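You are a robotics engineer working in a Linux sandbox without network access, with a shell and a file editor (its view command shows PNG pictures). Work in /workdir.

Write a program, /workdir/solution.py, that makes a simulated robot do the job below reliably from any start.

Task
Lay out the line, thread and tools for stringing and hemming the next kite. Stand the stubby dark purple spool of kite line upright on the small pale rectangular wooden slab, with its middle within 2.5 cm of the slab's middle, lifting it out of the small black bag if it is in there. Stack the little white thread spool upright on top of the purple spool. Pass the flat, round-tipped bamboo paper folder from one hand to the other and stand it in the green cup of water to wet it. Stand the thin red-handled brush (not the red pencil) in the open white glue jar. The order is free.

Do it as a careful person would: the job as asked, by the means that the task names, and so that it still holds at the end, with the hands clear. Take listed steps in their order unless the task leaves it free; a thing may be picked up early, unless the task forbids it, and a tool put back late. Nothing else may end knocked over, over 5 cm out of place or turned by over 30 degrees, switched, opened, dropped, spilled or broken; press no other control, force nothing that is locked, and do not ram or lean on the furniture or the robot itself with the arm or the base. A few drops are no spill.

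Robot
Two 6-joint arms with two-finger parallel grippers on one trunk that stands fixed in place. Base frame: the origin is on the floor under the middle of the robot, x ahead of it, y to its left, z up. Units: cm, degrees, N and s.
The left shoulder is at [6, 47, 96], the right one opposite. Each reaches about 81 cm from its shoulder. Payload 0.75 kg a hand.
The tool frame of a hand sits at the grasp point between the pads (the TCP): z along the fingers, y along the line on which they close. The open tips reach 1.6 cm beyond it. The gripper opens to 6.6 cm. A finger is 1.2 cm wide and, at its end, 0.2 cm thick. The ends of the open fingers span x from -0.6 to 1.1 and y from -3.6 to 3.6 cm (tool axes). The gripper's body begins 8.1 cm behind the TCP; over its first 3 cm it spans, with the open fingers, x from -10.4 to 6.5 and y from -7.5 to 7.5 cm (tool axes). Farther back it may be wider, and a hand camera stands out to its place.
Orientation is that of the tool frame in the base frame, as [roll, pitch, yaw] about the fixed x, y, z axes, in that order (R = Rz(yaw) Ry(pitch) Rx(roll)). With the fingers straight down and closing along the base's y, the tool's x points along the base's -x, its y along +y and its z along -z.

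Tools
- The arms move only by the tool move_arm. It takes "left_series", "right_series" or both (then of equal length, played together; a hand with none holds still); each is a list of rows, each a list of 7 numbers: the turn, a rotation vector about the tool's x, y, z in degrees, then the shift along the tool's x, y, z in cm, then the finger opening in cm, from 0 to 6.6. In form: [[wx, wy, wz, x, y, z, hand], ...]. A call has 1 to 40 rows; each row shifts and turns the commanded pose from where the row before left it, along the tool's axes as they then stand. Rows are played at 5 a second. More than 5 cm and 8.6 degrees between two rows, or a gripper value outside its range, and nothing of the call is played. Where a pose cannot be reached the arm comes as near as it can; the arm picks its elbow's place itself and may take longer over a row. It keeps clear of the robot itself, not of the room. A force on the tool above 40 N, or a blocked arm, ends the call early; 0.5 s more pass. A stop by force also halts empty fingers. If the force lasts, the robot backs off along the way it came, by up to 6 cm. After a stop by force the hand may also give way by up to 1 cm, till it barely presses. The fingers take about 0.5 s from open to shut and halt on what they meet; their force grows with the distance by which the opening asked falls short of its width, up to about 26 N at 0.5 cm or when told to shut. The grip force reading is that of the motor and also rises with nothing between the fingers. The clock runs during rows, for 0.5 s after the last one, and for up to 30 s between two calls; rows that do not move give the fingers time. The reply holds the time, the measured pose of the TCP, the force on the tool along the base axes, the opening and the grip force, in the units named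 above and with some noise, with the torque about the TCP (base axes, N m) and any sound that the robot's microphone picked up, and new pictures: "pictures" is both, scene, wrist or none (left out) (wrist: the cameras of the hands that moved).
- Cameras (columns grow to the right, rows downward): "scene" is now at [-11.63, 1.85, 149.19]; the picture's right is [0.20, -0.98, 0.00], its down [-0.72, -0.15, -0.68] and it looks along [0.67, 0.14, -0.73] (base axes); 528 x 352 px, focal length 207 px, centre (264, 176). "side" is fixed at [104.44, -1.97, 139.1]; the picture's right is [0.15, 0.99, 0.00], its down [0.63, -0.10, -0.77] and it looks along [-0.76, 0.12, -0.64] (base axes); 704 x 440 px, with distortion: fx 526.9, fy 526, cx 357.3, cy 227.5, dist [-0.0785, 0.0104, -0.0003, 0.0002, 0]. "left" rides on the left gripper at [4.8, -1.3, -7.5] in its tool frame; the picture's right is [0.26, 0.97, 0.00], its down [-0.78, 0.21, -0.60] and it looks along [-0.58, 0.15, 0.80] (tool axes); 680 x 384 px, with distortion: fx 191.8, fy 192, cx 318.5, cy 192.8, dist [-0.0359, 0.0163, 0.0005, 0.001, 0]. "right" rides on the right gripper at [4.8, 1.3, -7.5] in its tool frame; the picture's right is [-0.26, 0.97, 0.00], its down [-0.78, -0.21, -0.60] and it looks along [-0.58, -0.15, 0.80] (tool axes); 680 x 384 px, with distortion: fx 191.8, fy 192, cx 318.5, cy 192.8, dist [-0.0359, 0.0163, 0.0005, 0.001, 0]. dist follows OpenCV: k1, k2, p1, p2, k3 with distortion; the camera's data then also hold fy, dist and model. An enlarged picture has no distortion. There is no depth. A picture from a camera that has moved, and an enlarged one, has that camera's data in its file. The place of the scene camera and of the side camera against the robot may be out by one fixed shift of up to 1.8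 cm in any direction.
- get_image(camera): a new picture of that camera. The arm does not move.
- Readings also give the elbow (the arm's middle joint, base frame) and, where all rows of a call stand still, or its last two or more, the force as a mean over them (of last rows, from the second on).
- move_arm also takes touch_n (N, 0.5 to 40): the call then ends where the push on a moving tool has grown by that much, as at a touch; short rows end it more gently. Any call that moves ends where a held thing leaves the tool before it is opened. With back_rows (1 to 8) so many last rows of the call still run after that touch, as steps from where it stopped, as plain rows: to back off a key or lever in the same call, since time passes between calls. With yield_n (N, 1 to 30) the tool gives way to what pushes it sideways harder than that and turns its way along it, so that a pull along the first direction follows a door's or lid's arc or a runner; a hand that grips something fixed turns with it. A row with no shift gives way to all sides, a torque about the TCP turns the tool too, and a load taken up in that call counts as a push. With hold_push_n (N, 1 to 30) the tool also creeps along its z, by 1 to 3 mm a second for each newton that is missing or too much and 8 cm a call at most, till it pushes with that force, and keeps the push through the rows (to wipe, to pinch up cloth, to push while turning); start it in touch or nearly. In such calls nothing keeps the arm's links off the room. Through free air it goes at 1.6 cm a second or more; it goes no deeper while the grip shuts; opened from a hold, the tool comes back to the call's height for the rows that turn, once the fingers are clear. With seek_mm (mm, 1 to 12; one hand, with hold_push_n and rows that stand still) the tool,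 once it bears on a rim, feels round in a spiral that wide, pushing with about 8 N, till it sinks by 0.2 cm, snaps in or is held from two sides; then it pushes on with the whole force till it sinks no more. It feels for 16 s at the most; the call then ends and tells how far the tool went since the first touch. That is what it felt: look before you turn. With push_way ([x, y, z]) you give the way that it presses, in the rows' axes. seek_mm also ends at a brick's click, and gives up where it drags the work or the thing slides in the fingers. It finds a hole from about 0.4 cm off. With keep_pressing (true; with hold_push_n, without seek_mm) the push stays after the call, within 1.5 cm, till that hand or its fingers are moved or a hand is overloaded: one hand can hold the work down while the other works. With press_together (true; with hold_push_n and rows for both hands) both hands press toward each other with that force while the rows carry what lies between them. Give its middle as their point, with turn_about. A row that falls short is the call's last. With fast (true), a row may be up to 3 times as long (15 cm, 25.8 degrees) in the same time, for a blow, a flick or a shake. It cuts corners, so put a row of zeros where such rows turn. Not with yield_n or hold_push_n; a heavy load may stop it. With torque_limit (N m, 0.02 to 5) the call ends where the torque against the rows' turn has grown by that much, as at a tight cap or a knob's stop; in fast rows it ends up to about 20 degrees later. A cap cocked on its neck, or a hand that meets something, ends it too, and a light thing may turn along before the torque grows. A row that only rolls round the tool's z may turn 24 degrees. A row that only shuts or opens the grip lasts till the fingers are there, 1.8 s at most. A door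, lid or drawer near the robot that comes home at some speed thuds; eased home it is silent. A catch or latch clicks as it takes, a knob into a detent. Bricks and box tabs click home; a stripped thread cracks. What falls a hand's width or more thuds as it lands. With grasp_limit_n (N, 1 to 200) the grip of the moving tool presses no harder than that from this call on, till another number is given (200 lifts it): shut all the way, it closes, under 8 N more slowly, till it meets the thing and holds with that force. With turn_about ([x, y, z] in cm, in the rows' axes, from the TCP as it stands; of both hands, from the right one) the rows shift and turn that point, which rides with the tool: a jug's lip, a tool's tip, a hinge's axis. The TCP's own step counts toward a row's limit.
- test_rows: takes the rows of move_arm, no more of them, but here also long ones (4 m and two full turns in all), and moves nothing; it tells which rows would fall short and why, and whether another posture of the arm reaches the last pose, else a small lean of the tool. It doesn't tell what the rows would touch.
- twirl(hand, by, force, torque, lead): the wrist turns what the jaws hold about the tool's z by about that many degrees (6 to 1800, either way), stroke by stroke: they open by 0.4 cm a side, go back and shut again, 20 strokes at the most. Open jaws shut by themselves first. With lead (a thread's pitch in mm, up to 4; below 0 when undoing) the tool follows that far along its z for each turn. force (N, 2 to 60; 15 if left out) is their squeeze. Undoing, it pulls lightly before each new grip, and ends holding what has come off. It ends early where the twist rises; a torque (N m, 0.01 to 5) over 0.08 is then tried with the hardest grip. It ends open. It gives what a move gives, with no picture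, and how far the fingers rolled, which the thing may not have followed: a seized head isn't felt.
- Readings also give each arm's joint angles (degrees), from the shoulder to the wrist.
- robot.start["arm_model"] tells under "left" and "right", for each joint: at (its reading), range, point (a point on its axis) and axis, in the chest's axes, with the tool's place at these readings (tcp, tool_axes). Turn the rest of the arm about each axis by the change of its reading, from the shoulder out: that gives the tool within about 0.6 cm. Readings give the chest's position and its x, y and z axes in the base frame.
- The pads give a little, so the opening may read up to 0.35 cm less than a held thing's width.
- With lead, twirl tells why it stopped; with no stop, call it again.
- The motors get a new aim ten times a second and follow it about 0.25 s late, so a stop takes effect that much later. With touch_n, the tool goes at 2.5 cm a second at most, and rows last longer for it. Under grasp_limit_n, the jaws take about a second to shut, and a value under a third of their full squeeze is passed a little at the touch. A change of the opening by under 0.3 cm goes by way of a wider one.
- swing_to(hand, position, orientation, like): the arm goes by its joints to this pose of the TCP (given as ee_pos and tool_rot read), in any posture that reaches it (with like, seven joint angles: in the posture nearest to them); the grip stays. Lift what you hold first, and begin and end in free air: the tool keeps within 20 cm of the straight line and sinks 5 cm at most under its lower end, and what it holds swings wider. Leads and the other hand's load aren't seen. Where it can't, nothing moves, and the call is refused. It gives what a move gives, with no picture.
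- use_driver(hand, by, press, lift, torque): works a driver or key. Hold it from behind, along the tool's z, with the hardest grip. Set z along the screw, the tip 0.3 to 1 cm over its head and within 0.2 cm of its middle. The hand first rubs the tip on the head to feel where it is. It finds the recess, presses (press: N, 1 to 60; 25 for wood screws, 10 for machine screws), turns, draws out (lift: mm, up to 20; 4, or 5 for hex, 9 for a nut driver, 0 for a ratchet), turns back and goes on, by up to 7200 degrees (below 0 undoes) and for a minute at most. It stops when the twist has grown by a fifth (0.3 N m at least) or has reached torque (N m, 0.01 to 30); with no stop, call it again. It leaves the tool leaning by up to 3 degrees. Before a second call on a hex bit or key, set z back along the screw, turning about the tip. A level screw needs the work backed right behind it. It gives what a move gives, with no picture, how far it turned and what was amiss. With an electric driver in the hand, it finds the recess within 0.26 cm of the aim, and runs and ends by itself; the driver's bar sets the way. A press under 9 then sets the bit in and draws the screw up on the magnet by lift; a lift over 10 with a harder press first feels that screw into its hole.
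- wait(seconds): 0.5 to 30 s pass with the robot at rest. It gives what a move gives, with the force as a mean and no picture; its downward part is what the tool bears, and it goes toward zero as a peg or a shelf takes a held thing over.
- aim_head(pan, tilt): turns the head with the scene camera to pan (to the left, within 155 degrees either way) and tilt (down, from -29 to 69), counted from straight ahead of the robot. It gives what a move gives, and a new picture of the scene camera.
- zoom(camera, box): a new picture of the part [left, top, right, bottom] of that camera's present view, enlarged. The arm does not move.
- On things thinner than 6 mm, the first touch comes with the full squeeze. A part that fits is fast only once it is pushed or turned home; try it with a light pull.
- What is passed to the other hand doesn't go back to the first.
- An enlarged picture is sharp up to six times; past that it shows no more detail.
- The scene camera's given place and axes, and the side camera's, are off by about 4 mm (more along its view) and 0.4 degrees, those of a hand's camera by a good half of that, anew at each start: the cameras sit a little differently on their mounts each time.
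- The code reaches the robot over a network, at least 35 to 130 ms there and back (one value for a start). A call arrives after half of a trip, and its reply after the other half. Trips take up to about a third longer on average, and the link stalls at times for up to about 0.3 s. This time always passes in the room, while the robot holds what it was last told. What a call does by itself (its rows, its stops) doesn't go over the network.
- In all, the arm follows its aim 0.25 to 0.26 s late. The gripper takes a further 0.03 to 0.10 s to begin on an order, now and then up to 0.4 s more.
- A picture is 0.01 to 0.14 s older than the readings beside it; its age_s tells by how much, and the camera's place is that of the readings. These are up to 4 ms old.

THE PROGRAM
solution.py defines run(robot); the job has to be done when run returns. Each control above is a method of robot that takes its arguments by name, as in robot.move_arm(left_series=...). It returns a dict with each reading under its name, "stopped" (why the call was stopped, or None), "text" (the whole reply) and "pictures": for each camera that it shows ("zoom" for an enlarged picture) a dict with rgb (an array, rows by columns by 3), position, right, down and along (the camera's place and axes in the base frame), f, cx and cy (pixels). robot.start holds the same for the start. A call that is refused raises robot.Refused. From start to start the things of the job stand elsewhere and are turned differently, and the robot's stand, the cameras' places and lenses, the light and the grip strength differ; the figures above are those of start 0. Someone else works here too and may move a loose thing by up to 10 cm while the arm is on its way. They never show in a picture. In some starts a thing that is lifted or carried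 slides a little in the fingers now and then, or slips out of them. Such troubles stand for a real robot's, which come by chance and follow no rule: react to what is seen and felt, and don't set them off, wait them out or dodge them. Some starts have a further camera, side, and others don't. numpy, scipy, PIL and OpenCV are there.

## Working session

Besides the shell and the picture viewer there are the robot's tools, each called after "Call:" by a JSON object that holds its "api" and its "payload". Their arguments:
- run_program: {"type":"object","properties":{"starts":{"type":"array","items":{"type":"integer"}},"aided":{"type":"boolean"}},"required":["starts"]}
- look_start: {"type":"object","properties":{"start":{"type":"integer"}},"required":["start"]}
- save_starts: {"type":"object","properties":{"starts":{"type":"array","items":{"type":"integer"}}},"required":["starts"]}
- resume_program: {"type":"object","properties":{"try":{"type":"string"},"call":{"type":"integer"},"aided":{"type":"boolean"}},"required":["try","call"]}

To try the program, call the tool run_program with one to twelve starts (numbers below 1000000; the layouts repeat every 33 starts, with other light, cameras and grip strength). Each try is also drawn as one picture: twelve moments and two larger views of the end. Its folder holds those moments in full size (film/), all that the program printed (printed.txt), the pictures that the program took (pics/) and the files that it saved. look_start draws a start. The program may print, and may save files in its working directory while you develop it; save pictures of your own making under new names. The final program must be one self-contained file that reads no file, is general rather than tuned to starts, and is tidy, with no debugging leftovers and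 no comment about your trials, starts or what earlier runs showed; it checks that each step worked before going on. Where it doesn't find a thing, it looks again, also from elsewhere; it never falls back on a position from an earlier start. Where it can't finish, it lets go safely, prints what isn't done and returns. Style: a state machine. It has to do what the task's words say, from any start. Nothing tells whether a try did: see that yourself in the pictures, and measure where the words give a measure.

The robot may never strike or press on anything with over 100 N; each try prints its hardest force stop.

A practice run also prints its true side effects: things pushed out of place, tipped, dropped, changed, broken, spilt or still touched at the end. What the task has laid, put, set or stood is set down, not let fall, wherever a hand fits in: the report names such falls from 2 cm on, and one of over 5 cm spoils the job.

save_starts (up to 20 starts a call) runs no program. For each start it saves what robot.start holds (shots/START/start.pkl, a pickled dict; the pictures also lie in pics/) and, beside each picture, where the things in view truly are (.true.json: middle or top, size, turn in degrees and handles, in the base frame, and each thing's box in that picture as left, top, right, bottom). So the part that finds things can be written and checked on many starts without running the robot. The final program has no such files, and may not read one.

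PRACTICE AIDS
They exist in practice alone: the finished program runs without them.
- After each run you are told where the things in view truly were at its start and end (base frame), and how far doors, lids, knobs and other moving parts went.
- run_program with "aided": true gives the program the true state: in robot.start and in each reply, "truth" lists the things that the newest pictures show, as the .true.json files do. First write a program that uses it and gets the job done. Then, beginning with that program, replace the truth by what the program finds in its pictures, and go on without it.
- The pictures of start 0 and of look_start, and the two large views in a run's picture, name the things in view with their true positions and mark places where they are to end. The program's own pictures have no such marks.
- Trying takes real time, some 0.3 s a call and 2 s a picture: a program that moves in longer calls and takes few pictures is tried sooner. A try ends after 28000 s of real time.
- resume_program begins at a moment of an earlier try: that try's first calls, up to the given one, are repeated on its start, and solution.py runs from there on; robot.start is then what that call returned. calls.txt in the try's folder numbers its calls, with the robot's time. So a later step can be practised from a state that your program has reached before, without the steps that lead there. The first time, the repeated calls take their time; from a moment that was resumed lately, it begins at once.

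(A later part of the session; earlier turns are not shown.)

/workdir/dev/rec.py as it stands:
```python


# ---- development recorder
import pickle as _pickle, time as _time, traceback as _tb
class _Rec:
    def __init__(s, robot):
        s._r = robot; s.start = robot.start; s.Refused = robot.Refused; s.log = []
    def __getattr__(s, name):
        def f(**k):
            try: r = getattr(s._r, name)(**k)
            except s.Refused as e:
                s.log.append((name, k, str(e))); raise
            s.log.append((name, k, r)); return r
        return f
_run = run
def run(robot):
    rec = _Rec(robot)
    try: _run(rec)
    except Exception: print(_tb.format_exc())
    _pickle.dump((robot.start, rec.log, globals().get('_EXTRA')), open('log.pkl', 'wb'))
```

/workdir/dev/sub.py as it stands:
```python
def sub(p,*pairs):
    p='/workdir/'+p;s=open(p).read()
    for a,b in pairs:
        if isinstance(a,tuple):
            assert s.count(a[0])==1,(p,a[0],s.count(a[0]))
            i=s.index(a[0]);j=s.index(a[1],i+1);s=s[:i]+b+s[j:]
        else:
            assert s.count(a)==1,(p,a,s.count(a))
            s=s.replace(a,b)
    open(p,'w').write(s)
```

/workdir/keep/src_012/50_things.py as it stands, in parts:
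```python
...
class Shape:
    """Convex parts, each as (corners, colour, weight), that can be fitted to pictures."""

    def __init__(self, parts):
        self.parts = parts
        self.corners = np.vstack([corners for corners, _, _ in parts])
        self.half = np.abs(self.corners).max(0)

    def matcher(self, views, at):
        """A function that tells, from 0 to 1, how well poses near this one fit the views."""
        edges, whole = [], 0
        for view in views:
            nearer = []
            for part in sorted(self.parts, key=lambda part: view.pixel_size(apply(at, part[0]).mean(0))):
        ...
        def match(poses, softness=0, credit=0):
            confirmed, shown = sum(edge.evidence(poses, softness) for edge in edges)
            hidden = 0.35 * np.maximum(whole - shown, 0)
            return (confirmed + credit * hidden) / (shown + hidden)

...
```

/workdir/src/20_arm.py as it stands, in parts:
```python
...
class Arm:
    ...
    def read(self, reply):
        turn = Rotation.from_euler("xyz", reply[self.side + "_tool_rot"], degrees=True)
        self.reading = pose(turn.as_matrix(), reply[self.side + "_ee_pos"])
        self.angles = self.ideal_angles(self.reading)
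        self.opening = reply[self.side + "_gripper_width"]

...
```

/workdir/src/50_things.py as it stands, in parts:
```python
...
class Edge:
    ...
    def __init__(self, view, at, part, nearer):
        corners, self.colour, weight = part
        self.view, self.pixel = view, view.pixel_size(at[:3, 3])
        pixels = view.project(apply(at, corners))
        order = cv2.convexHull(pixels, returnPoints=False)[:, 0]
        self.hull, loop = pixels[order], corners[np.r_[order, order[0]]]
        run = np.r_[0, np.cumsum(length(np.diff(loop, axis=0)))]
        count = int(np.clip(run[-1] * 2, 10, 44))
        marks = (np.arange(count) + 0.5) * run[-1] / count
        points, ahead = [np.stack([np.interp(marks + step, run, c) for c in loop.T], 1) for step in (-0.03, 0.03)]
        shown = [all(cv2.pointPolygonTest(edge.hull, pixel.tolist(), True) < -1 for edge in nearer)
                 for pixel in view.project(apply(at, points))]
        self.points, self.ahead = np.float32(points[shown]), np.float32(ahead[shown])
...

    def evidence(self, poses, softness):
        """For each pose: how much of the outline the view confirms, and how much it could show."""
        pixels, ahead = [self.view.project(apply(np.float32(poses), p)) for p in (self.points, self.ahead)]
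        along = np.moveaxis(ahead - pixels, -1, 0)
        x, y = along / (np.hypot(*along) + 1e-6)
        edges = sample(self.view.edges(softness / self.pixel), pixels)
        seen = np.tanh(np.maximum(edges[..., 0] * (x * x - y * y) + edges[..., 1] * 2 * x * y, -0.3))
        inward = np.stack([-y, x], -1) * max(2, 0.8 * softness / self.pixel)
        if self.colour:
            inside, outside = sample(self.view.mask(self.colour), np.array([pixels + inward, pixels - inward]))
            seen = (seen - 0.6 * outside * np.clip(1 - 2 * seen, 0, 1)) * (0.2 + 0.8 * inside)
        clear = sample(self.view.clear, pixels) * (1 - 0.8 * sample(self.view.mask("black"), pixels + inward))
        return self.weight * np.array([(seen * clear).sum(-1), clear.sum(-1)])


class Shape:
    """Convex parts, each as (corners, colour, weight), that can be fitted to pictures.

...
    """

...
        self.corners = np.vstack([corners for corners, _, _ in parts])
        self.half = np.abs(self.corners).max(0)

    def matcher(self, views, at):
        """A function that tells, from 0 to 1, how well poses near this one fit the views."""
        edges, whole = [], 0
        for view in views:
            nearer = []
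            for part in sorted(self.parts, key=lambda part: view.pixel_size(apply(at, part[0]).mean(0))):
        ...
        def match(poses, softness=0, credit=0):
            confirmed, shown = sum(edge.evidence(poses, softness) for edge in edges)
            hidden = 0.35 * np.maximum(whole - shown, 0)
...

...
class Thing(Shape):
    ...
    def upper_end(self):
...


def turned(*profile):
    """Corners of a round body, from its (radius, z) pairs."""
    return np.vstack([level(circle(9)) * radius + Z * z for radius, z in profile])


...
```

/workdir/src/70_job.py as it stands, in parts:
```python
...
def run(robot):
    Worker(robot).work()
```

View /tmp/a.png

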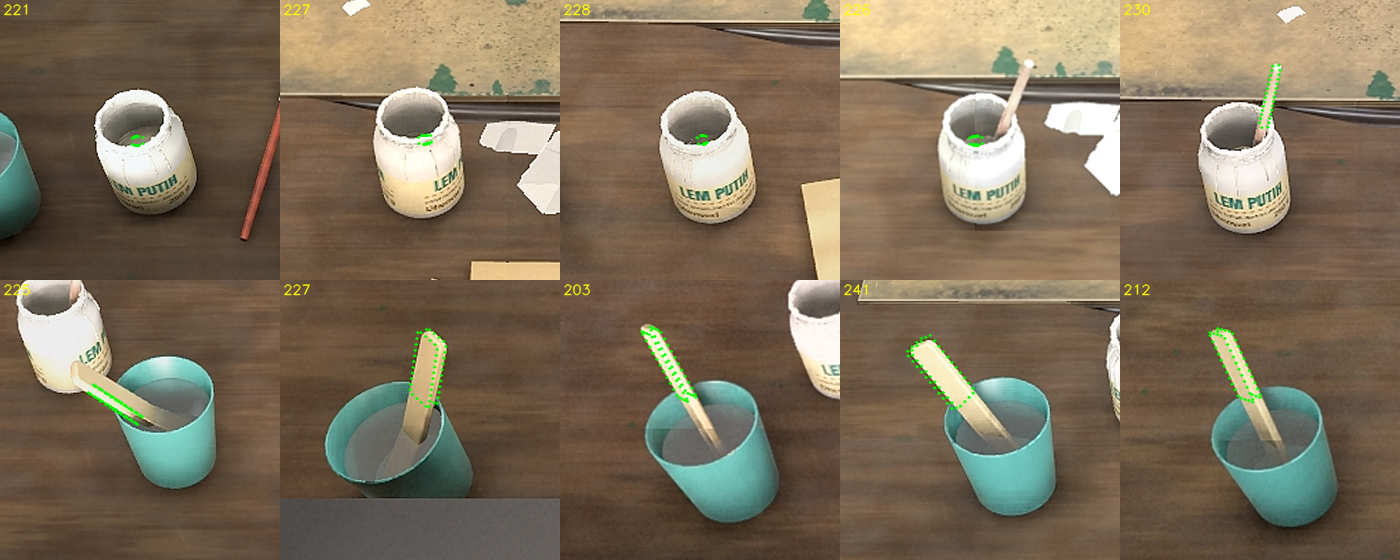

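```bash
cd /workdir; python3 - <<'E'
exec(open('dev/sub.py').read())
sub('src/50_things.py',
(('        breadth = 2 *','\n    def evidence'),'''        girth = cv2.arcLength(self.hull, True) * self.pixel + 1e-6
        breadth = 2 * cv2.contourArea(self.hull) * self.pixel ** 2 / girth
        self.weight = weight * np.clip(breadth / 0.4, 0.01, 1) * min(girth, run[-1]) / count / max(self.pixel, 0.06)
'''),
('''that can be fitted to pictures."""

    def __init__(self, parts):
        self.parts = parts
''','''that can be fitted to pictures.

    The doubt counts against matches that rest on a short outline.
    """

    def __init__(self, parts, doubt=0):
        self.parts, self.doubt = parts, doubt
'''),
('/ (shown + hidden)','/ (shown + hidden + self.doubt)'),
(('        """The part that shows above','\n\ndef turned'),'''        """The part that shows above a vessel; glue and glare leave nothing of its colour to go by."""
        return Shape([(np.maximum(self.corners[self.corners[:, 2] > 2], 0) * 0, None, 1)])
'''))
sub('src/50_things.py',('''        return Shape([(np.maximum(self.corners[self.corners[:, 2] > 2], 0) * 0, None, 1)])
''','''        end = self.corners[self.corners[:, 2] > 2]
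        return Shape([(np.vstack([end, end * [1, 1, 0.2]]), None, 1)], doubt=50)
'''))
E
OMP_NUM_THREADS=1 python3 dev/tlean.py '012*' '007*' 008_start11[12]
for t in 'paper folder' brush 'white spool' 'purple spool' slab cup 'glue jar'; do echo -n "$t: "; cat runs/01[012]*/trace.txt | grep "loc $t True" | grep -E ' -?0.00\] |1.00\] ' | sed 's/.*True //' | cut -c1-4 | sort | awk '{a[NR]=$1}END{print NR,a[1],a[3],a[int(NR*.03)+1],a[int(NR*.1)],a[int(NR/2)]}'; done
```

```text
folder true  [(0.46, '225/134', 0.7), (0.48, '225/90', 0.7), (0.5, '112/113', 0.6), (0.51, '112/133', 0.6), (0.53, '111/63', 0.6), (0.53, '111/89', 0.7), (0.53, 't99/63', 0.3), (0.53, 't99/89', 0.4), (0.54, '111/115', 0.7), (0.54, '112/63', 0.6), (0.54, '227/315', 0.1), (0.55, '227/335', 0.1)] off []
folder false [(0.36, '111/15'), (0.38, '227/56'), (0.42, '230/15'), (0.44, '229/51'), (0.45, '227/15'), (0.46, '230/52')]
brush true  [(0.4, '226/51', 0.3), (0.44, '226/91', 0.3), (0.46, '226/125', 0.1), (0.48, 't99/115', 0.3), (0.5, '230/100', 0.1), (0.51, '230/133', 0.4), (0.51, '230/52', 0.1), (0.54, '212/50', 0.2), (0.54, '224/125', 0.1), (0.54, '224/50', 0.1), (0.54, '224/90', 0.1), (0.55, '111/115', 0.3)] off []
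brush false [(0.28, '112/15'), (0.29, '112/113'), (0.32, '221/123'), (0.32, '221/15'), (0.32, '221/63'), (0.33, '221/98')]
paper folder: 99 0.54 0.56 0.56 0.60 0.79
brush: 80 0.50 0.58 0.58 0.63 0.79
white spool: 130 0.68 0.72 0.72 0.77 0.81
purple spool: 205 0.31 0.35 0.41 0.45 0.64
slab: 155 0.66 0.70 0.71 0.82 0.91
cup: 118 0.48 0.48 0.49 0.49 0.73
glue jar: 118 0.58 0.59 0.59 0.63 0.70
```

```bash
cd /workdir && wc -l src/* && cat build.sh && cat src/50_things.py
```

```text
  122 src/10_geometry.py
  148 src/20_arm.py
  273 src/30_view.py
  157 src/40_rig.py
  338 src/50_things.py
  197 src/60_plan.py
  397 src/70_job.py
 1632 total
#!/bin/sh
# build.sh [final | experiment file]
cd /workdir
if [ "$1" = final ]; then cat src/*.py > solution.py; else cat src/*.py dev/trace.py $@ dev/rec.py > solution.py; fi
python3 -m py_compile solution.py && rm -rf __pycache__ && wc -l solution.py
# ---------------------------------------------------------------- the things

class Edge:
    """The outline of one convex part of a thing in one view, less what nearer parts hide."""

    def __init__(self, view, at, part, nearer):
        corners, self.colour, weight = part
        self.view, self.pixel = view, view.pixel_size(at[:3, 3])
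        pixels = view.project(apply(at, corners))
        order = cv2.convexHull(pixels, returnPoints=False)[:, 0]
        self.hull, loop = pixels[order], corners[np.r_[order, order[0]]]
        run = np.r_[0, np.cumsum(length(np.diff(loop, axis=0)))]
        count = int(np.clip(run[-1] * 2, 10, 44))
        marks = (np.arange(count) + 0.5) * run[-1] / count
        points, ahead = [np.stack([np.interp(marks + step, run, c) for c in loop.T], 1) for step in (-0.03, 0.03)]
        shown = [all(cv2.pointPolygonTest(edge.hull, pixel.tolist(), True) < -1 for edge in nearer)
                 for pixel in view.project(apply(at, points))]
        self.points, self.ahead = np.float32(points[shown]), np.float32(ahead[shown])
        girth = cv2.arcLength(self.hull, True) * self.pixel + 1e-6
        breadth = 2 * cv2.contourArea(self.hull) * self.pixel ** 2 / girth
        self.weight = weight * np.clip(breadth / 0.4, 0.01, 1) * min(girth, run[-1]) / count / max(self.pixel, 0.06)

    def evidence(self, poses, softness):
        """For each pose: how much of the outline the view confirms, and how much it could show."""
        pixels, ahead = [self.view.project(apply(np.float32(poses), p)) for p in (self.points, self.ahead)]
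        along = np.moveaxis(ahead - pixels, -1, 0)
        x, y = along / (np.hypot(*along) + 1e-6)
        edges = sample(self.view.edges(softness / self.pixel), pixels)
        seen = np.tanh(np.maximum(edges[..., 0] * (x * x - y * y) + edges[..., 1] * 2 * x * y, -0.3))
        inward = np.stack([-y, x], -1) * max(2, 0.8 * softness / self.pixel)
        if self.colour:
            inside, outside = sample(self.view.mask(self.colour), np.array([pixels + inward, pixels - inward]))
            seen = (seen - 0.6 * outside * np.clip(1 - 2 * seen, 0, 1)) * (0.2 + 0.8 * inside)
        clear = sample(self.view.clear, pixels) * (1 - 0.8 * sample(self.view.mask("black"), pixels + inward))
        return self.weight * np.array([(seen * clear).sum(-1), clear.sum(-1)])


class Shape:
    """Convex parts, each as (corners, colour, weight), that can be fitted to pictures.

    The doubt counts against matches that rest on a short outline.
    """

    def __init__(self, parts, doubt=0):
        self.parts, self.doubt = parts, doubt
        self.corners = np.vstack([corners for corners, _, _ in parts])
        self.half = np.abs(self.corners).max(0)

    def matcher(self, views, at):
        """A function that tells, from 0 to 1, how well poses near this one fit the views."""
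        edges, whole = [], 0
        for view in views:
            nearer = []
            for part in sorted(self.parts, key=lambda part: view.pixel_size(apply(at, part[0]).mean(0))):
                nearer.append(Edge(view, at, part, nearer))
            edges += [edge for edge in nearer if len(edge.points)]
            whole = max(whole, sum(edge.weight * len(edge.points) for edge in nearer))

        def match(poses, softness=0, credit=0):
            confirmed, shown = sum(edge.evidence(poses, softness) for edge in edges)
            hidden = 0.35 * np.maximum(whole - shown, 0)
            return (confirmed + credit * hidden) / (shown + hidden + self.doubt)

        return match

    def fit(self, views, guess, spread, pivot=None, softness=0.2):
        """The best match near a guess, and its pose. The spread is along and about the pivot's axes."""
        pivot = pose(place=guess[:3, 3]) if pivot is None else pivot
        match, best = self.matcher(views, guess), np.zeros(6)

        def moved(steps):
            return pivot @ pose(rot((steps * spread)[..., 3:]), (steps * spread)[..., :3]) @ inv(pivot) @ guess

        for soft, reach, rounds in ((softness, 1, 3), (0, 0.3, 4)):
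            best = best + climb(lambda e: match(moved(best + e), soft) - 0.004 * ((best + e) ** 2).sum(-1),
                                reach * (np.array(spread) > 0), rounds)
        return float(match(moved(best))), moved(best)

    def best_of(self, views, stacks, spread, sifting=1):
        """The best fit from among stacks of similar poses, which the first few views sift."""
        trials, guesses = [], []
        for poses in filter(len, stacks):
            scores = self.matcher(views[:sifting], poses[len(poses) // 2])(poses, 0.25)
            trials += [(scores[i], poses[i]) for i in np.argsort(-scores)[:60]]
        for _, trial in sorted(trials, key=lambda entry: -entry[0])[:400]:
            if len(guesses) < 5 and all(length((trial - guess)[:3, 2:].T).sum() > 1.3 for guess in guesses):
                guesses.append(trial)
        return best_fit(self.fit(views, guess, spread) for guess in guesses)


def best_fit(fits):
    return max(fits, key=lambda fit: fit[0], default=(0, None))


class Thing(Shape):
    """A thing of the job. Its frame is at its middle, with z up when it stands.

    Each way in which it can rest is given as its turns, and as (point, colour) pairs that a
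    place must show to be worth trying. A match under `least` does not count as finding it.
    """

    def __init__(self, name, least, parts, rests):
        super().__init__(parts)
        self.name, self.least, self.rests = name, least, rests
        self.body = filled(self.corners)
        self.width = 2 * self.corners[self.corners[:, 2] > 0, 1].max()
        self.is_stick = self.half[2] > 5 * self.half[1]
        self.sliding = [0.3, 0.3, 0, 0, 0, 0.3 / self.half.max()]
        self.pose, self.seen = None, False

    @property
    def place(self):
        return self.pose[:3, 3]

    @property
    def top(self):
        return self.place + Z * self.half[2]

    @property
    def stands(self):
        return abs(self.pose[2, 2]) > 0.6

    def resting(self, view, ground):
        """Stacks of poses in which it might rest on these points, by the colours in a view."""
        for turns, probes in self.rests:
            for turn in turns:
                places = ground - Z * (self.corners @ turn[2]).min()
                for point, colour in probes:
                    places = places[sample(view.mask(colour), view.project(places + turn @ point)) > 0.2]
                yield pose(turn, places)

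    def leaning(self, vessel):
        """Stacks of poses in which it might lean on a vessel's rim from within."""
        for toward, spin in zip(*combinations(circle(30), circle(30)[:6])):
            veer, lean, inset = combinations(np.arange(-12, 13, 6) * DEG, np.arange(14, 43, 4) * DEG, [0.5, 1, 1.5])
            turns = rot(level(toward + veer + 90 * DEG) * lean[:, None]) @ about(Z, spin)
            yield self.sunk(vessel, turns, vessel.half[0] - inset, 0.5)

    def sunk(self, vessel, turns, offset, foot):
        """Poses that cross a vessel's mouth this far off its middle, with the foot this high."""
        axis = turns[..., 2]
        inside = (2 * vessel.half[2] - foot) / axis[:, 2:]
        return pose(turns, vessel.top + level(bearing(axis)) * offset[:, None] + axis * (self.half[2] - inside))

    def upper_end(self):
        """The part that shows above a vessel; glue and glare leave nothing of its colour to go by."""
        end = self.corners[self.corners[:, 2] > 2]
        return Shape([(np.vstack([end, end * [1, 1, 0.2]]), None, 1)], doubt=50)


def turned(*profile):
    """Corners of a round body, from its (radius, z) pairs."""
    return np.vstack([level(circle(9)) * radius + Z * z for radius, z in profile])


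def lying(headings):
    return about(Z, headings) @ about(Y, 90 * DEG)


def spool(name, least, flange, waist, hole, height, colour, end_colour):
    parts = [(turned((waist, -height / 2), (waist, height / 2)), colour, 0.7)]
    for end in (-height / 2, height / 2):
        parts += [(turned((flange, end)), end_colour, 1), (turned((hole, end * 1.001)), None, 1.4)]
    return Thing(name, least, parts, [([np.eye(3)], [(0.6 * flange * X + height / 2 * Z, end_colour)]),
                                      (lying(circle(12)[:15]), [(-waist * X, colour)])])


def make_things():
    slab = Thing("slab", 0.55,
                 [(lattice([-5.5, 5.5], [-8, 8], [0.45]), "pale", 1), (lattice([-5.5, 5.5], [-8, 8], [-0.45]), None, 0.3)],
                 [(about(Z, circle(8)), [(4 * X + 6 * Y, "pale"), (-4 * X, "pale")])])
    cup = Thing("cup", 0.35,
                [(turned((3.1, -4.25), (3.85, 4.25)), "green", 1), (turned((3.8, 4.25)), "green", 1)],
                [([np.eye(3)], [(-3 * Z, "green")])])
    jar = Thing("glue jar", 0.38,
                [(turned((3.0, -4.6), (3.38, -4.2), (3.38, 2.0), (2.8, 3.0)), "light", 1),
                 (turned((2.8, 4.55)), "light", 0.6), (turned((2.4, 4.6)), None, 0.6)],
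                [([np.eye(3)], [(0 * Z, "light")])])
    purple = spool("purple spool", 0.25, 2.1, 1.85, 0.8, 4.0, "purple", "mauve")
    white = spool("white spool", 0.42, 1.4, 1.25, 0.33, 4.3, "white", "white")
    flank = np.array([[0, 1.05, 7.45], [0, 1.05, -5.7], [0, 0.8, -6.6], [0, 0.3, -7.4]])
    folder = Thing("paper folder", 0.54,
                   [(np.vstack([flank, flank * [1, -1, 1]]) + X * face, "pale", 1) for face in (-0.33, 0.33)],
                   [(lying(circle(5)), [(5 * Z, "pale"), (-5 * Z, "pale")])])
    head = np.vstack([lattice([-0.3, 0.3], [-0.5, 0.5], [-4.7]), lattice([-0.2, 0.2], [-0.62, 0.62], [-8.65])])
    brush = Thing("brush", 0.35,
                  [(turned((0.35, -4.7), (0.28, 8.65)), "red", 1), (head, "light", 1.5)],
                  [(lying(circle(5)), [(along * Z, "red")]) for along in (-3, 5)])
    return slab, cup, jar, purple, white, folder, brush


class Bag:
    """The limp black bag, known by an oval round its waist."""

    RADIUS, WAIST = 6.2, 2.5

    def __init__(self, rig):
        self.rig = rig
        self.rim = self.place = self.home = None

    def chart(self, views, hiding):
        """A map of the table: above zero where the bag shows, below where not, zero where hidden."""
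        points, dark, clear = self.rig.table.points + self.WAIST * Z, 0, 1e-3
        for view in views:
            pixels = view.project(points)
            shown = sample(view.without(hiding), pixels) / view.pixel_size(points.mean((0, 1)))
            dark += shown * sample(np.max([view.mask("black"), view.mask("dark"), view.mask("grey") / 2], 0), pixels)
            clear += shown
        return np.float32((dark / clear - 0.45) * (clear > 0.1))

    def locate(self, views, hiding):
        """Finds the oval that holds the most of the bag's colour and the least of any other."""
        table, chart = self.rig.table, self.chart(views, hiding)
        rough = np.where(table.top, cv2.filter2D(chart, -1, disc(self.RADIUS / table.CELL)), 0)
        middle = table.points[np.unravel_index(rough.argmax(), rough.shape)]
        near = length(table.points - middle) < 1.8 * self.RADIUS

        def radii(ovals, ways):
            x, y = ways[..., 0], ways[..., 1]
            return self.RADIUS + ovals[..., 2:3] * x * x + ovals[..., 3:4] * y * y + ovals[..., 4:] * x * y

        def content(ovals):
            offsets = table.points[near] - middle - ovals[:, None, :2] @ [X, Y]
            inside = np.clip(radii(ovals, unit(offsets)) - length(offsets) + 0.5, 0, 1)
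            return inside @ chart[near] - 4 * (ovals[:, 2:] ** 4).sum(1)

        best, ring = climb(content, [1, 1, 0.7, 0.7, 0.7]), level(circle(10))
        if content(best[None])[0] > 60:
            self.place = middle + np.r_[best[:2], self.WAIST]
            self.rim = self.place + radii(best, ring)[:, None] * ring
            self.home = self.place if self.home is None else self.home

    def stirred(self, before, after):
        """Whether it has moved between two charts."""
        near = self.gap(self.rig.table.points) < 7
        return dilate(erode(near & (before * after < -0.08), 1), 1).sum() > 4 + 0.025 * (near & (after > 0)).sum()

    def astray(self):
        return self.rim is not None and length(self.place - self.home) > 2.5

    def gap(self, points):
        """How far points lie outside it; below zero within it."""
        normals = unit(np.cross(np.roll(self.rim, -1, 0) - np.roll(self.rim, 1, 0), Z))
        return ((points - self.place) @ normals.T - ((self.rim - self.place) * normals).sum(1)).max(-1)

    def touches(self, thing):
        """Whether a spool stands in it or against it."""
        return (self.rim is not None and not thing.is_stick and thing.stands
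                and self.gap(thing.place) < thing.half[0] + 0.5)

    def holds(self, thing):
        return self.touches(thing) and self.gap(thing.place) < -0.8


class Bench:
    """Where the things on the table were last seen."""

    def __init__(self, rig):
        self.rig = rig
        self.things = make_things()
        self.slab, self.cup, self.jar, self.purple, self.white, self.folder, self.brush = self.things
        self.vessels = {self.folder: self.cup, self.brush: self.jar}
        self.bag = Bag(rig)

    def support(self, points, border=0.0):
        """The height of the table or the slab at these points."""
        if self.slab.pose is None:
            return np.full(len(points), TABLE)
        over = (np.abs(apply(inv(self.slab.pose), points)) < self.slab.half + border)[:, :2].all(-1)
        return np.where(over, self.slab.top[2], TABLE)

    def ground(self, thing, reach):
        """The points on which a thing may rest, within some reach of where it was."""
        points = self.rig.table.points[self.rig.table.top]
        if thing is not self.slab:
            points[:, 2] = self.support(points)
        if thing is self.white and self.purple.seen and self.purple.stands:
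            points = np.vstack([points, self.purple.top + lattice(*[np.arange(-1.6, 1.7, 0.4)] * 2, [0])])
        return points if thing.pose is None else points[length((points - thing.place)[:, :2]) < reach]

    def in_vessel(self, thing, views):
        return thing.upper_end().best_of(views, thing.leaning(self.vessels[thing]), [0.2] * 3 + [0.03, 0.03, 0.1], 3)

    def sightings(self, thing, views, reach):
        """Fits of a thing, the likeliest first: where it was, in its vessel, at rest anywhere."""
        if thing.pose is not None and not (thing.is_stick and thing.stands):
            yield thing.fit(views, thing.pose, thing.sliding)
        vessel = self.vessels.get(thing)
        for view in views:
            yield thing.best_of(sorted(views, key=lambda other: other is not view),
                                thing.resting(view, self.ground(thing, reach)), thing.sliding)
            if view is views[0] and vessel and vessel.seen:
                match, at = self.in_vessel(thing, views)
                yield match + thing.least - 0.44, at

    def locate(self, thing, views, reach=np.inf, margin=0.0):
        """Finds a thing in the views; tells whether they show it."""
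        best = 0, None
        for sighting in self.sightings(thing, views, reach):
            best = best_fit([best, sighting])
            if best[0] > thing.least + 0.2:
                break
        if best[1] is not None and len(views) > 1 and best[0] < 0.7:
            propped = thing.fit(views, best[1], [0.3, 0.3, 0.3] + [0.25 / thing.half.max()] * 3)
            best = propped if propped[0] > best[0] + 0.12 else best
        if best[0] > thing.least + margin:
            thing.pose = best[1]
        return best[0] > thing.least + margin

    def review(self, views, needed, held):
        """Finds the needed thing anew, and any other that has left its place; tells if one has."""
        moved = False
        for thing in self.things:
            if thing is held or not thing.seen or thing.is_stick and thing.stands:
                continue
            before = thing.pose
            gone = thing.matcher(views, before)(before, 0.15, credit=1) < thing.least - 0.05
            if thing is needed:
                if not self.locate(thing, views, reach=13 if gone else 3) and gone:
                    raise Setback(f"the {thing.name} is no longer in sight")
            elif gone:
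                self.locate(thing, views, reach=13, margin=0.12)
            moved |= length(thing.place - before[:3, 3]) > 0.8 or thing.pose[:3, 2] @ before[:3, 2] < 0.98
        return moved

    def obstacles(self, ignored=None, with_bag=True):
        """Points to keep the hands off: the things, the bag and the robot's own stand."""
        points = [apply(thing.pose, thing.body) for thing in self.things
                  if thing.pose is not None and thing is not ignored]
        if with_bag and self.bag.rim is not None:
            points += [self.bag.rim, self.bag.rim + Bag.WAIST * Z]
        for arm in self.rig.arms.values():
            stand = [lattice([18.5], np.linspace(0, 1.2, 24) * arm.shoulder[1], [83.5]),
                     arm.shoulder + turned((9, -9), (8, -4), (8, 1))[::3]]
            points.append(np.vstack(stand) + arm.errors[16:19])
        return np.vstack(points)
```

```bash
cd /workdir && cat src/70_job.py
```

```text
# ---------------------------------------------------------------- the job

class State(Enum):
    START = auto()
    SURVEY = auto()
    SEARCH = auto()
    CHOOSE = auto()
    PICK = auto()
    UNBAG = auto()
    UNSNAG = auto()
    RETURN_BAG = auto()
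    HAND_OVER = auto()
    PLACE = auto()
    SET_ASIDE = auto()
    RECOVER = auto()
    FINISH = auto()


@dataclass
class Step:
    """One thing that is to stand on or in another."""

    thing: Thing
    target: Thing
    wording: str
    holds: tuple  # where along its axis it may be held for that, the best place first
    tries: int = 0

    def holds_good(self):
        thing, target = self.thing, self.target
        if not (thing.seen and target.seen and thing.stands):
            return False
        off = thing.place - target.top
        if thing.is_stick:
            return length(off[:2]) < target.half[0] + 0.5 and off[2] < 2
        return length(off[:2]) < min(2, target.half[0] / 2) and abs(off[2] - thing.half[2]) < 0.7


def centred(grip):
    """A thing's pose in the tool frame, once the fingers have pushed its axis into their middle."""
    axis = grip[:3, 2]
    return pose(rot(np.cross(axis, unit(axis * [1, 0, 1]))) @ grip[:3, :3], grip[:3, 3] * [1, 0, 1])


class Worker:
    """The state machine. Each state is a method of the same name that returns the next state."""

    MOST_TRIES, MOST_NEW_PLANS, MOST_SETBACKS, MOST_STATES = 6, 5, 14, 200
    PARK = {"left": pose(hand_turn(-75 * DEG, 20 * DEG), [38, 42, 100]),
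            "right": pose(hand_turn(70 * DEG, 20 * DEG), [42, -37, 100])}
    LOOKOUTS = {"left": pose(hand_turn([-110 * DEG, 0], [0, -5 * DEG]), [[46, 24, 96], [40, 12, 95]]),
                "right": pose(hand_turn([0, 60 * DEG], [-5 * DEG, 5 * DEG]), [[38, -8, 94], [54, -18, 94]])}

    def __init__(self, robot):
        self.rig = Rig(robot)
        self.arms = list(self.rig.arms.values())
        self.bench = bench = Bench(self.rig)
        self.planner = Planner(bench)
        self.steps = [Step(bench.brush, bench.jar, "standing the brush in the glue jar", (4, 2.5, 5.5, 7)),
                      Step(bench.folder, bench.cup, "passing the paper folder and standing it in the cup", (5, 4, 6)),
                      Step(bench.purple, bench.slab, "standing the purple spool on the slab", (0.5,)),
                      Step(bench.white, bench.purple, "stacking the white spool on the purple one", (0.5,))]
        self.step = self.arm = self.grasp = self.carry = None  # the step in hand, and how it is to go
        self.grip = None  # the pose of the held thing in the tool frame of self.arm
        self.giver = None  # the arm that has passed the folder on
        self.searched = False
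        self.new_plans = self.setbacks = self.bag_pushes = 0

    def work(self):
        state = State.START
        for _ in range(self.MOST_STATES):
            try:
                state = getattr(self, state.name.lower())()
            except Setback as setback:
                print(f"Setback: {setback}")
                self.setbacks += 1
                state = State.RECOVER if self.setbacks < self.MOST_SETBACKS else State.FINISH
            if state is State.FINISH:
                break
        self.finish()

    # ---- states

    def start(self):
        """Clears the view, maps the table and lets each hand find itself on that map."""
        rig, slab = self.rig, self.bench.slab
        for arm in self.arms:
            rig.swing(arm, self.PARK[arm.side])
        view = rig.map_table()
        if self.bench.locate(slab, [view]):
            sight = view.pose[:3, 3] - slab.place
            _, by_size = slab.fit([view], slab.pose, [0.1, 0.1, 3, 0, 0, 0], pose(np.c_[X, Y, sight / sight[2]]), 0.1)
            rig.lower_head(view, by_size[2, 3] - slab.place[2] + 0.2)
        for arm in self.arms:
            rig.find_mount(arm)
        self.survey()
        return State.SEARCH

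    def survey(self):
        """Finds everything afresh, with the hands out of the way."""
        for arm in self.arms:
            self.park(arm)
        hands = [self.rig.hand_view(arm) for arm in self.arms]
        views = [self.rig.scene_view(), *hands]
        for thing in self.bench.things:
            thing.seen = self.bench.locate(thing, views)
        spools = [thing for thing in (self.bench.purple, self.bench.white) if thing.seen]
        self.bench.bag.locate(views, [apply(thing.pose, thing.corners) for thing in spools])
        self.searched, self.new_plans = False, 0
        return State.CHOOSE

    def search(self):
        """Looks down on the table from several places, for whatever has not been seen."""
        self.searched = True
        for arm in self.arms:
            for lookout in self.LOOKOUTS[arm.side]:
                self.go(arm, lookout, OPEN)
                view = self.rig.hand_view(arm)
                for thing in self.bench.things:
                    thing.seen = thing.seen or self.bench.locate(thing, [view])
        return State.CHOOSE

    def choose(self):
        """Takes up the first open step for which there is a way."""
        steps = [step for step in self.open_steps() if step.tries < self.MOST_TRIES]
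        if not self.searched and not all(step.thing.seen and step.target.seen for step in steps):
            return State.SEARCH
        waiting = [step.thing for step in self.open_steps()]
        steps = [step for step in steps if step.thing.seen and step.target.seen and step.target not in waiting]
        for options in (self.direct_options, self.detour_options):
            for step in steps:
                grasp, arm, carry = min(options(step), key=lambda option: option[0].cost)
                if grasp:
                    self.step, self.arm, self.grasp, self.carry = step, arm, grasp.pose, carry
                    return State.PICK
        return State.RETURN_BAG if self.bench.bag.astray() and self.bag_pushes < 3 else State.FINISH

    def pick(self):
        """Comes down on the thing in stages, looking at each, then grips and lifts it."""
        rig, arm, thing, bag = self.rig, self.arm, self.step.thing, self.bench.bag
        planned, opening = thing.pose, self.planner.pick_opening(thing)
        depth = apply(planned, thing.corners)[:, 2].max() - apply(self.grasp, hand_parts(opening)[0])[:, 2].min()

        def above(height):
            turn = rot(np.cross(planned[:3, 2], thing.pose[:3, 2]))
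            return pose(turn, thing.place + height * Z) @ shifted(self.grasp, -planned[:3, 3])

        self.go(arm, above(HOVER), OPEN)
        if self.look(arm, thing):
            return State.CHOOSE
        rig.move(arm, [above(depth + (2.5 if bag.touches(thing) else 1.2))], 8, opening)
        if self.look(arm, thing):
            return State.CHOOSE
        self.step.tries += 1
        if bag.holds(thing):  # fingers that spread over the spool's top push the bag's wall aside
            rig.grip(arm, 1.5)
            rig.move(arm, [above(depth + 0.25)], 4)
            rig.settle(arm, above(depth + 0.25))
            rig.grip(arm, 2.5, 3.5, opening)
            self.look(arm, thing)
        rig.move(arm, [above(depth + 0.25), above(0)], 4, touching=thing.is_stick)
        rig.settle(arm, above(0), 0.25)
        rig.grip(arm, 0, 0)
        if not max(EMPTY, thing.width - 0.9) < arm.opening < thing.width + 0.4:
            raise Setback(f"the fingers missed the {thing.name}")
        self.grip = centred(inv(arm.pose) @ thing.pose)
        if bag.touches(thing):
            return State.UNBAG
        rig.move(arm, [shifted(arm.pose, 3 * Z)], 6)
        return self.carry

    def unbag(self):
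        """Lifts the spool over the bag's rim and sways it. If the bag sways too, it sets it back."""
        rig, arm, thing, bag = self.rig, self.arm, self.step.thing, self.bench.bag
        start, charts = arm.pose, []
        for way in (6.5 * Z, 7 * Z + 3.5 * Y, 7 * Z):
            rig.move(arm, [shifted(start, way)], 4)
            view = rig.scene_view(bag.place, tiles=1, focal=1000)
            charts.append(bag.chart([view], [apply(arm.pose @ self.grip, thing.corners)]))
            if len(charts) > 1 and not bag.stirred(*charts[-2:]):
                return self.carry
        rig.move(arm, [start], 4, touching=True)
        self.let_go(arm)
        self.planner.snagged.append(start[:3, 1])
        return State.UNSNAG

    def unsnag(self):
        """Slides one open finger down between the spool and the bag, to part them."""
        rig, arm, thing, bag = self.rig, self.arm, self.step.thing, self.bench.bag
        self.look(arm, thing)
        opening, across = thing.width + 1.2, bearing(thing.place - bag.place) + circle(180) + 90 * DEG
        poke = self.planner.poking(arm, thing.top - 2.5 * Z, across, opening, [6 * Z], thing)
        if poke:
            self.go(arm, shifted(poke.pose, 6 * Z), opening)
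            rig.move(arm, [poke.pose], 3)
            self.let_go(arm)
        return State.SURVEY

    def return_bag(self):
        """Draws the bag back to where it was, with the fingertips inside its wall."""
        bag, opening = self.bench.bag, 2.0
        self.bag_pushes += 1
        ahead = unit(bag.home - bag.place)
        tips, way = bag.place + 3 * ahead + (0.8 - Bag.WAIST) * Z, bag.home - bag.place + ahead
        poke, arm = min([(self.planner.poking(arm, tips, bearing(ahead) + circle(90), opening, [6 * Z, way]), arm)
                         for arm in self.arms], key=lambda option: option[0].cost)
        if poke:
            self.go(arm, shifted(poke.pose, 6 * Z), opening)
            self.rig.hand_view(arm)
            for stop in (0 * Z, way, way - ahead + 6 * Z):
                self.rig.move(arm, [shifted(poke.pose, stop)], 4)
        return State.SURVEY

    def hand_over(self):
        """Holds the folder out; the other hand takes its free end, and the first lets go."""
        rig, planner, giver, folder = self.rig, self.planner, self.arm, self.bench.folder
        taker = self.other(giver)
        self.look(giver)
        meeting = planner.placing(giver, folder, self.grip, planner.meetings(giver, taker))
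        if not meeting or planner.room_between_hands(inv(self.grip)[None])[0] < 0.7:
            return State.SET_ASIDE
        self.go(giver, meeting.pose @ inv(self.grip))
        end = planner.END_GRIPS[planner.taking_effort(taker, meeting.pose @ planner.END_GRIPS).argmin()]

        def before_end(distance):
            return giver.pose @ self.grip @ end @ pose(place=-distance * Z)

        rig.move(taker, planner.way(taker, before_end(RETREAT + 6), OPEN) + [before_end(RETREAT)], opening=OPEN)
        self.look(taker)
        rig.move(taker, [before_end(4.5)], 8, 4)
        self.look(taker)
        rig.move(taker, [before_end(3.8), before_end(0)], 5)
        rig.settle(taker, before_end(0), 0.2)
        rig.grip(taker, 1.5, 0, 0)
        if not 0.2 < taker.opening < 1.3:
            raise Setback("the other hand missed the paper folder")
        self.grip = inv(taker.pose) @ giver.pose @ self.grip
        self.arm, self.giver, self.carry = taker, giver, State.PLACE
        self.let_go(giver)
        return State.PLACE

    def place(self):
        """Brings the thing over its target, lowers it while the target stays put, and lets go."""
        rig, arm, thing, target = self.rig, self.arm, self.step.thing, self.step.target
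        goal = self.planner.placing(arm, thing, self.grip, self.planner.goals(thing, target))
        if not goal:
            return State.SET_ASIDE
        planned = target.place

        def tool(share):
            return shifted(goal.pose, target.place - planned + share * goal.way) @ inv(self.grip)

        self.go(arm, tool(1))
        if self.look(arm, target):
            return State.PLACE
        rig.move(arm, [tool(0.85), tool(0.6 if thing.is_stick else 0.25)], 5)
        if self.look(arm, refit=not thing.is_stick):
            rig.move(arm, [shifted(arm.pose, 0.5 * goal.way)], 8)
            return State.PLACE
        rig.move(arm, [tool(0)], 4 if thing.is_stick else 2.5, touching=True)
        self.let_go(arm)
        return State.SURVEY

    def set_aside(self):
        """Puts the held thing down on a free part of the table."""
        arm, thing = self.arm, self.step.thing
        spot = self.planner.placing(arm, thing, self.grip, self.planner.spare_places(arm, thing))
        tool = (spot.pose if spot else thing.pose) @ inv(self.grip)
        tool = shifted(tool, Z * max(0, TABLE - apply(tool, np.vstack(hand_parts(thing.width)))[:, 2].min()))
        self.go(arm, shifted(tool, 4 * Z))
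        self.rig.move(arm, [tool], 3, touching=True)
        self.let_go(arm)
        return State.SURVEY

    def recover(self):
        """Frees the empty hands, and carries on with what is still held."""
        if self.rig.table is None:
            return State.START
        if self.grip is not None:
            self.rig.grip(self.arm, 0, 0)
            if self.arm.opening < EMPTY:
                self.grip = None
        for arm in sorted(self.arms, key=self.holds):
            if not self.holds(arm) and arm.jaws < OPEN:
                self.let_go(arm)
            elif not arm.aim_known:
                self.rig.move(arm, [shifted(arm.pose, 3 * Z)], 6)
            if not arm.aim_known:
                self.rig.swing(arm, arm.pose)
        if self.grip is None:
            return State.SURVEY
        self.step.tries += 1
        return self.carry if self.step.tries < self.MOST_TRIES else State.SET_ASIDE

    def finish(self):
        """Leaves the hands empty and clear, and says what is not done."""
        try:
            if self.grip is not None:
                self.set_aside()
            for arm in self.arms:
                self.park(arm)
        except Setback as setback:
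            print(f"Could not clear the hands: {setback}")
        for step in self.open_steps():
            print(f"Not done: {step.wording}")
        if not self.open_steps():
            print("All done.")

    # ---- what the states share

    def open_steps(self):
        return [step for step in self.steps
                if not step.holds_good() or step.thing is self.bench.folder and not self.giver]

    def other(self, arm):
        return self.arms[1 - self.arms.index(arm)]

    def holds(self, arm):
        return arm is self.arm and self.grip is not None

    def arms_for(self, thing):
        """A folder that has been passed on stays with the second hand."""
        return [self.other(self.giver)] if thing is self.bench.folder and self.giver else self.arms

    def direct_options(self, step):
        """Ways to do a step in one go, each as (grasp, arm, the state after the pick)."""
        planner, thing, holds = self.planner, step.thing, step.holds
        if thing is self.bench.folder and not self.giver:
            taker, giver = sorted(self.arms, key=lambda arm: length(arm.shoulder - step.target.place))
            meetings = planner.meetings(giver, taker)
            return [(planner.picking(giver, thing, (-2, -1, -3, 0, -4, -5), meetings, True), giver, State.HAND_OVER)]
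        if not thing.is_stick and not thing.stands:
            holds = (0,)
        elif self.bench.bag.touches(thing):  # the nearer the bag's wall, the shallower the grip
            holds = (np.clip(2.9 - abs(self.bench.bag.gap(thing.place) + 0.5), 0.2, 1.5),)
        goals = planner.goals(thing, step.target)
        return [(planner.picking(arm, thing, holds, goals), arm, State.PLACE) for arm in self.arms_for(thing)]

    def detour_options(self, step):
        """Ways to lay a thing elsewhere, from where its step may be done."""
        planner, thing = self.planner, step.thing
        holds = (0, -2, 2, -4, 4, 6) if thing.is_stick else (0.5,)
        return [(planner.picking(arm, thing, holds, planner.spare_places(arm, thing)), arm, State.SET_ASIDE)
                for arm in self.arms_for(thing)]

    def park(self, arm):
        if length((arm.pose - self.PARK[arm.side])[:3, 3]) > 7 or arm.jaws < OPEN:
            self.rig.move(arm, self.planner.way(arm, self.PARK[arm.side], OPEN), opening=OPEN)

    def go(self, arm, target, opening=None):
        """Takes a hand to a pose by a clear way, once the other is parked."""
        self.park(self.other(arm))
        if self.holds(arm):
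            self.rig.move(arm, self.planner.way(arm, target, arm.opening, self.step.thing, self.grip), 13)
        else:
            self.rig.move(arm, self.planner.way(arm, target, OPEN), opening=opening)

    def look(self, arm, needed=None, refit=True):
        """Looks from a hand and from the head; tells whether what has moved calls for a new plan."""
        middle = arm.pose[:3, 3] if needed is None else (arm.pose[:3, 3] + needed.place) / 2
        hand = self.rig.hand_view(arm)
        views = [self.rig.scene_view(middle, tiles=1, focal=1000), hand]
        held = None if self.grip is None else self.step.thing
        if held and self.arm.opening < EMPTY:
            raise Setback(f"the {held.name} has slipped out")
        slid = bool(held and refit and self.refit_grip(views))
        moved = self.bench.review(views, needed, held) or slid
        self.new_plans += moved
        return moved and self.new_plans <= self.MOST_NEW_PLANS

    def refit_grip(self, views):
        """Sees how the held thing sits between the fingers; tells whether it has slid much."""
        thing, tool, before = self.step.thing, self.arm.pose, self.grip
        pads = tool @ pose(place=[PAD_MIDDLE, 0, 1])
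        best = thing.fit(views, tool @ self.grip, [0.2, 0.12, 0.2, 0.01, 0.015, 0.01], pads)
        for swivel in (0, -20, 20, -40, 40):
            guess = pads @ pose(about(Y, swivel * DEG)) @ inv(pads) @ tool @ self.grip
            match, at = thing.fit(views, guess, [0.4, 0.15, 0.4, 0.02, 0.1, 0.02], pads, 0.3)
            best = best_fit([best, (match - 0.12, at)])
            if best[0] > 0.45:
                break
        if best[0] > 0.25:
            self.grip = inv(tool) @ best[1]
        return length(difference(self.grip, before) * [1, 1, 1, 8, 8, 8]) > 1.5

    def let_go(self, arm):
        """Opens the fingers gently and draws the hand clear."""
        thing = self.step.thing
        if self.holds(arm):
            thing.pose, self.grip = arm.pose @ self.grip, None
        wide = max(arm.opening, self.planner.release_opening(thing))
        self.rig.grip(arm, min(arm.opening + 0.7, wide), wide)
        self.rig.move(arm, [shifted(arm.pose, self.planner.way_out(thing, arm.pose))], 8)


def run(robot):
    Worker(robot).work()
```

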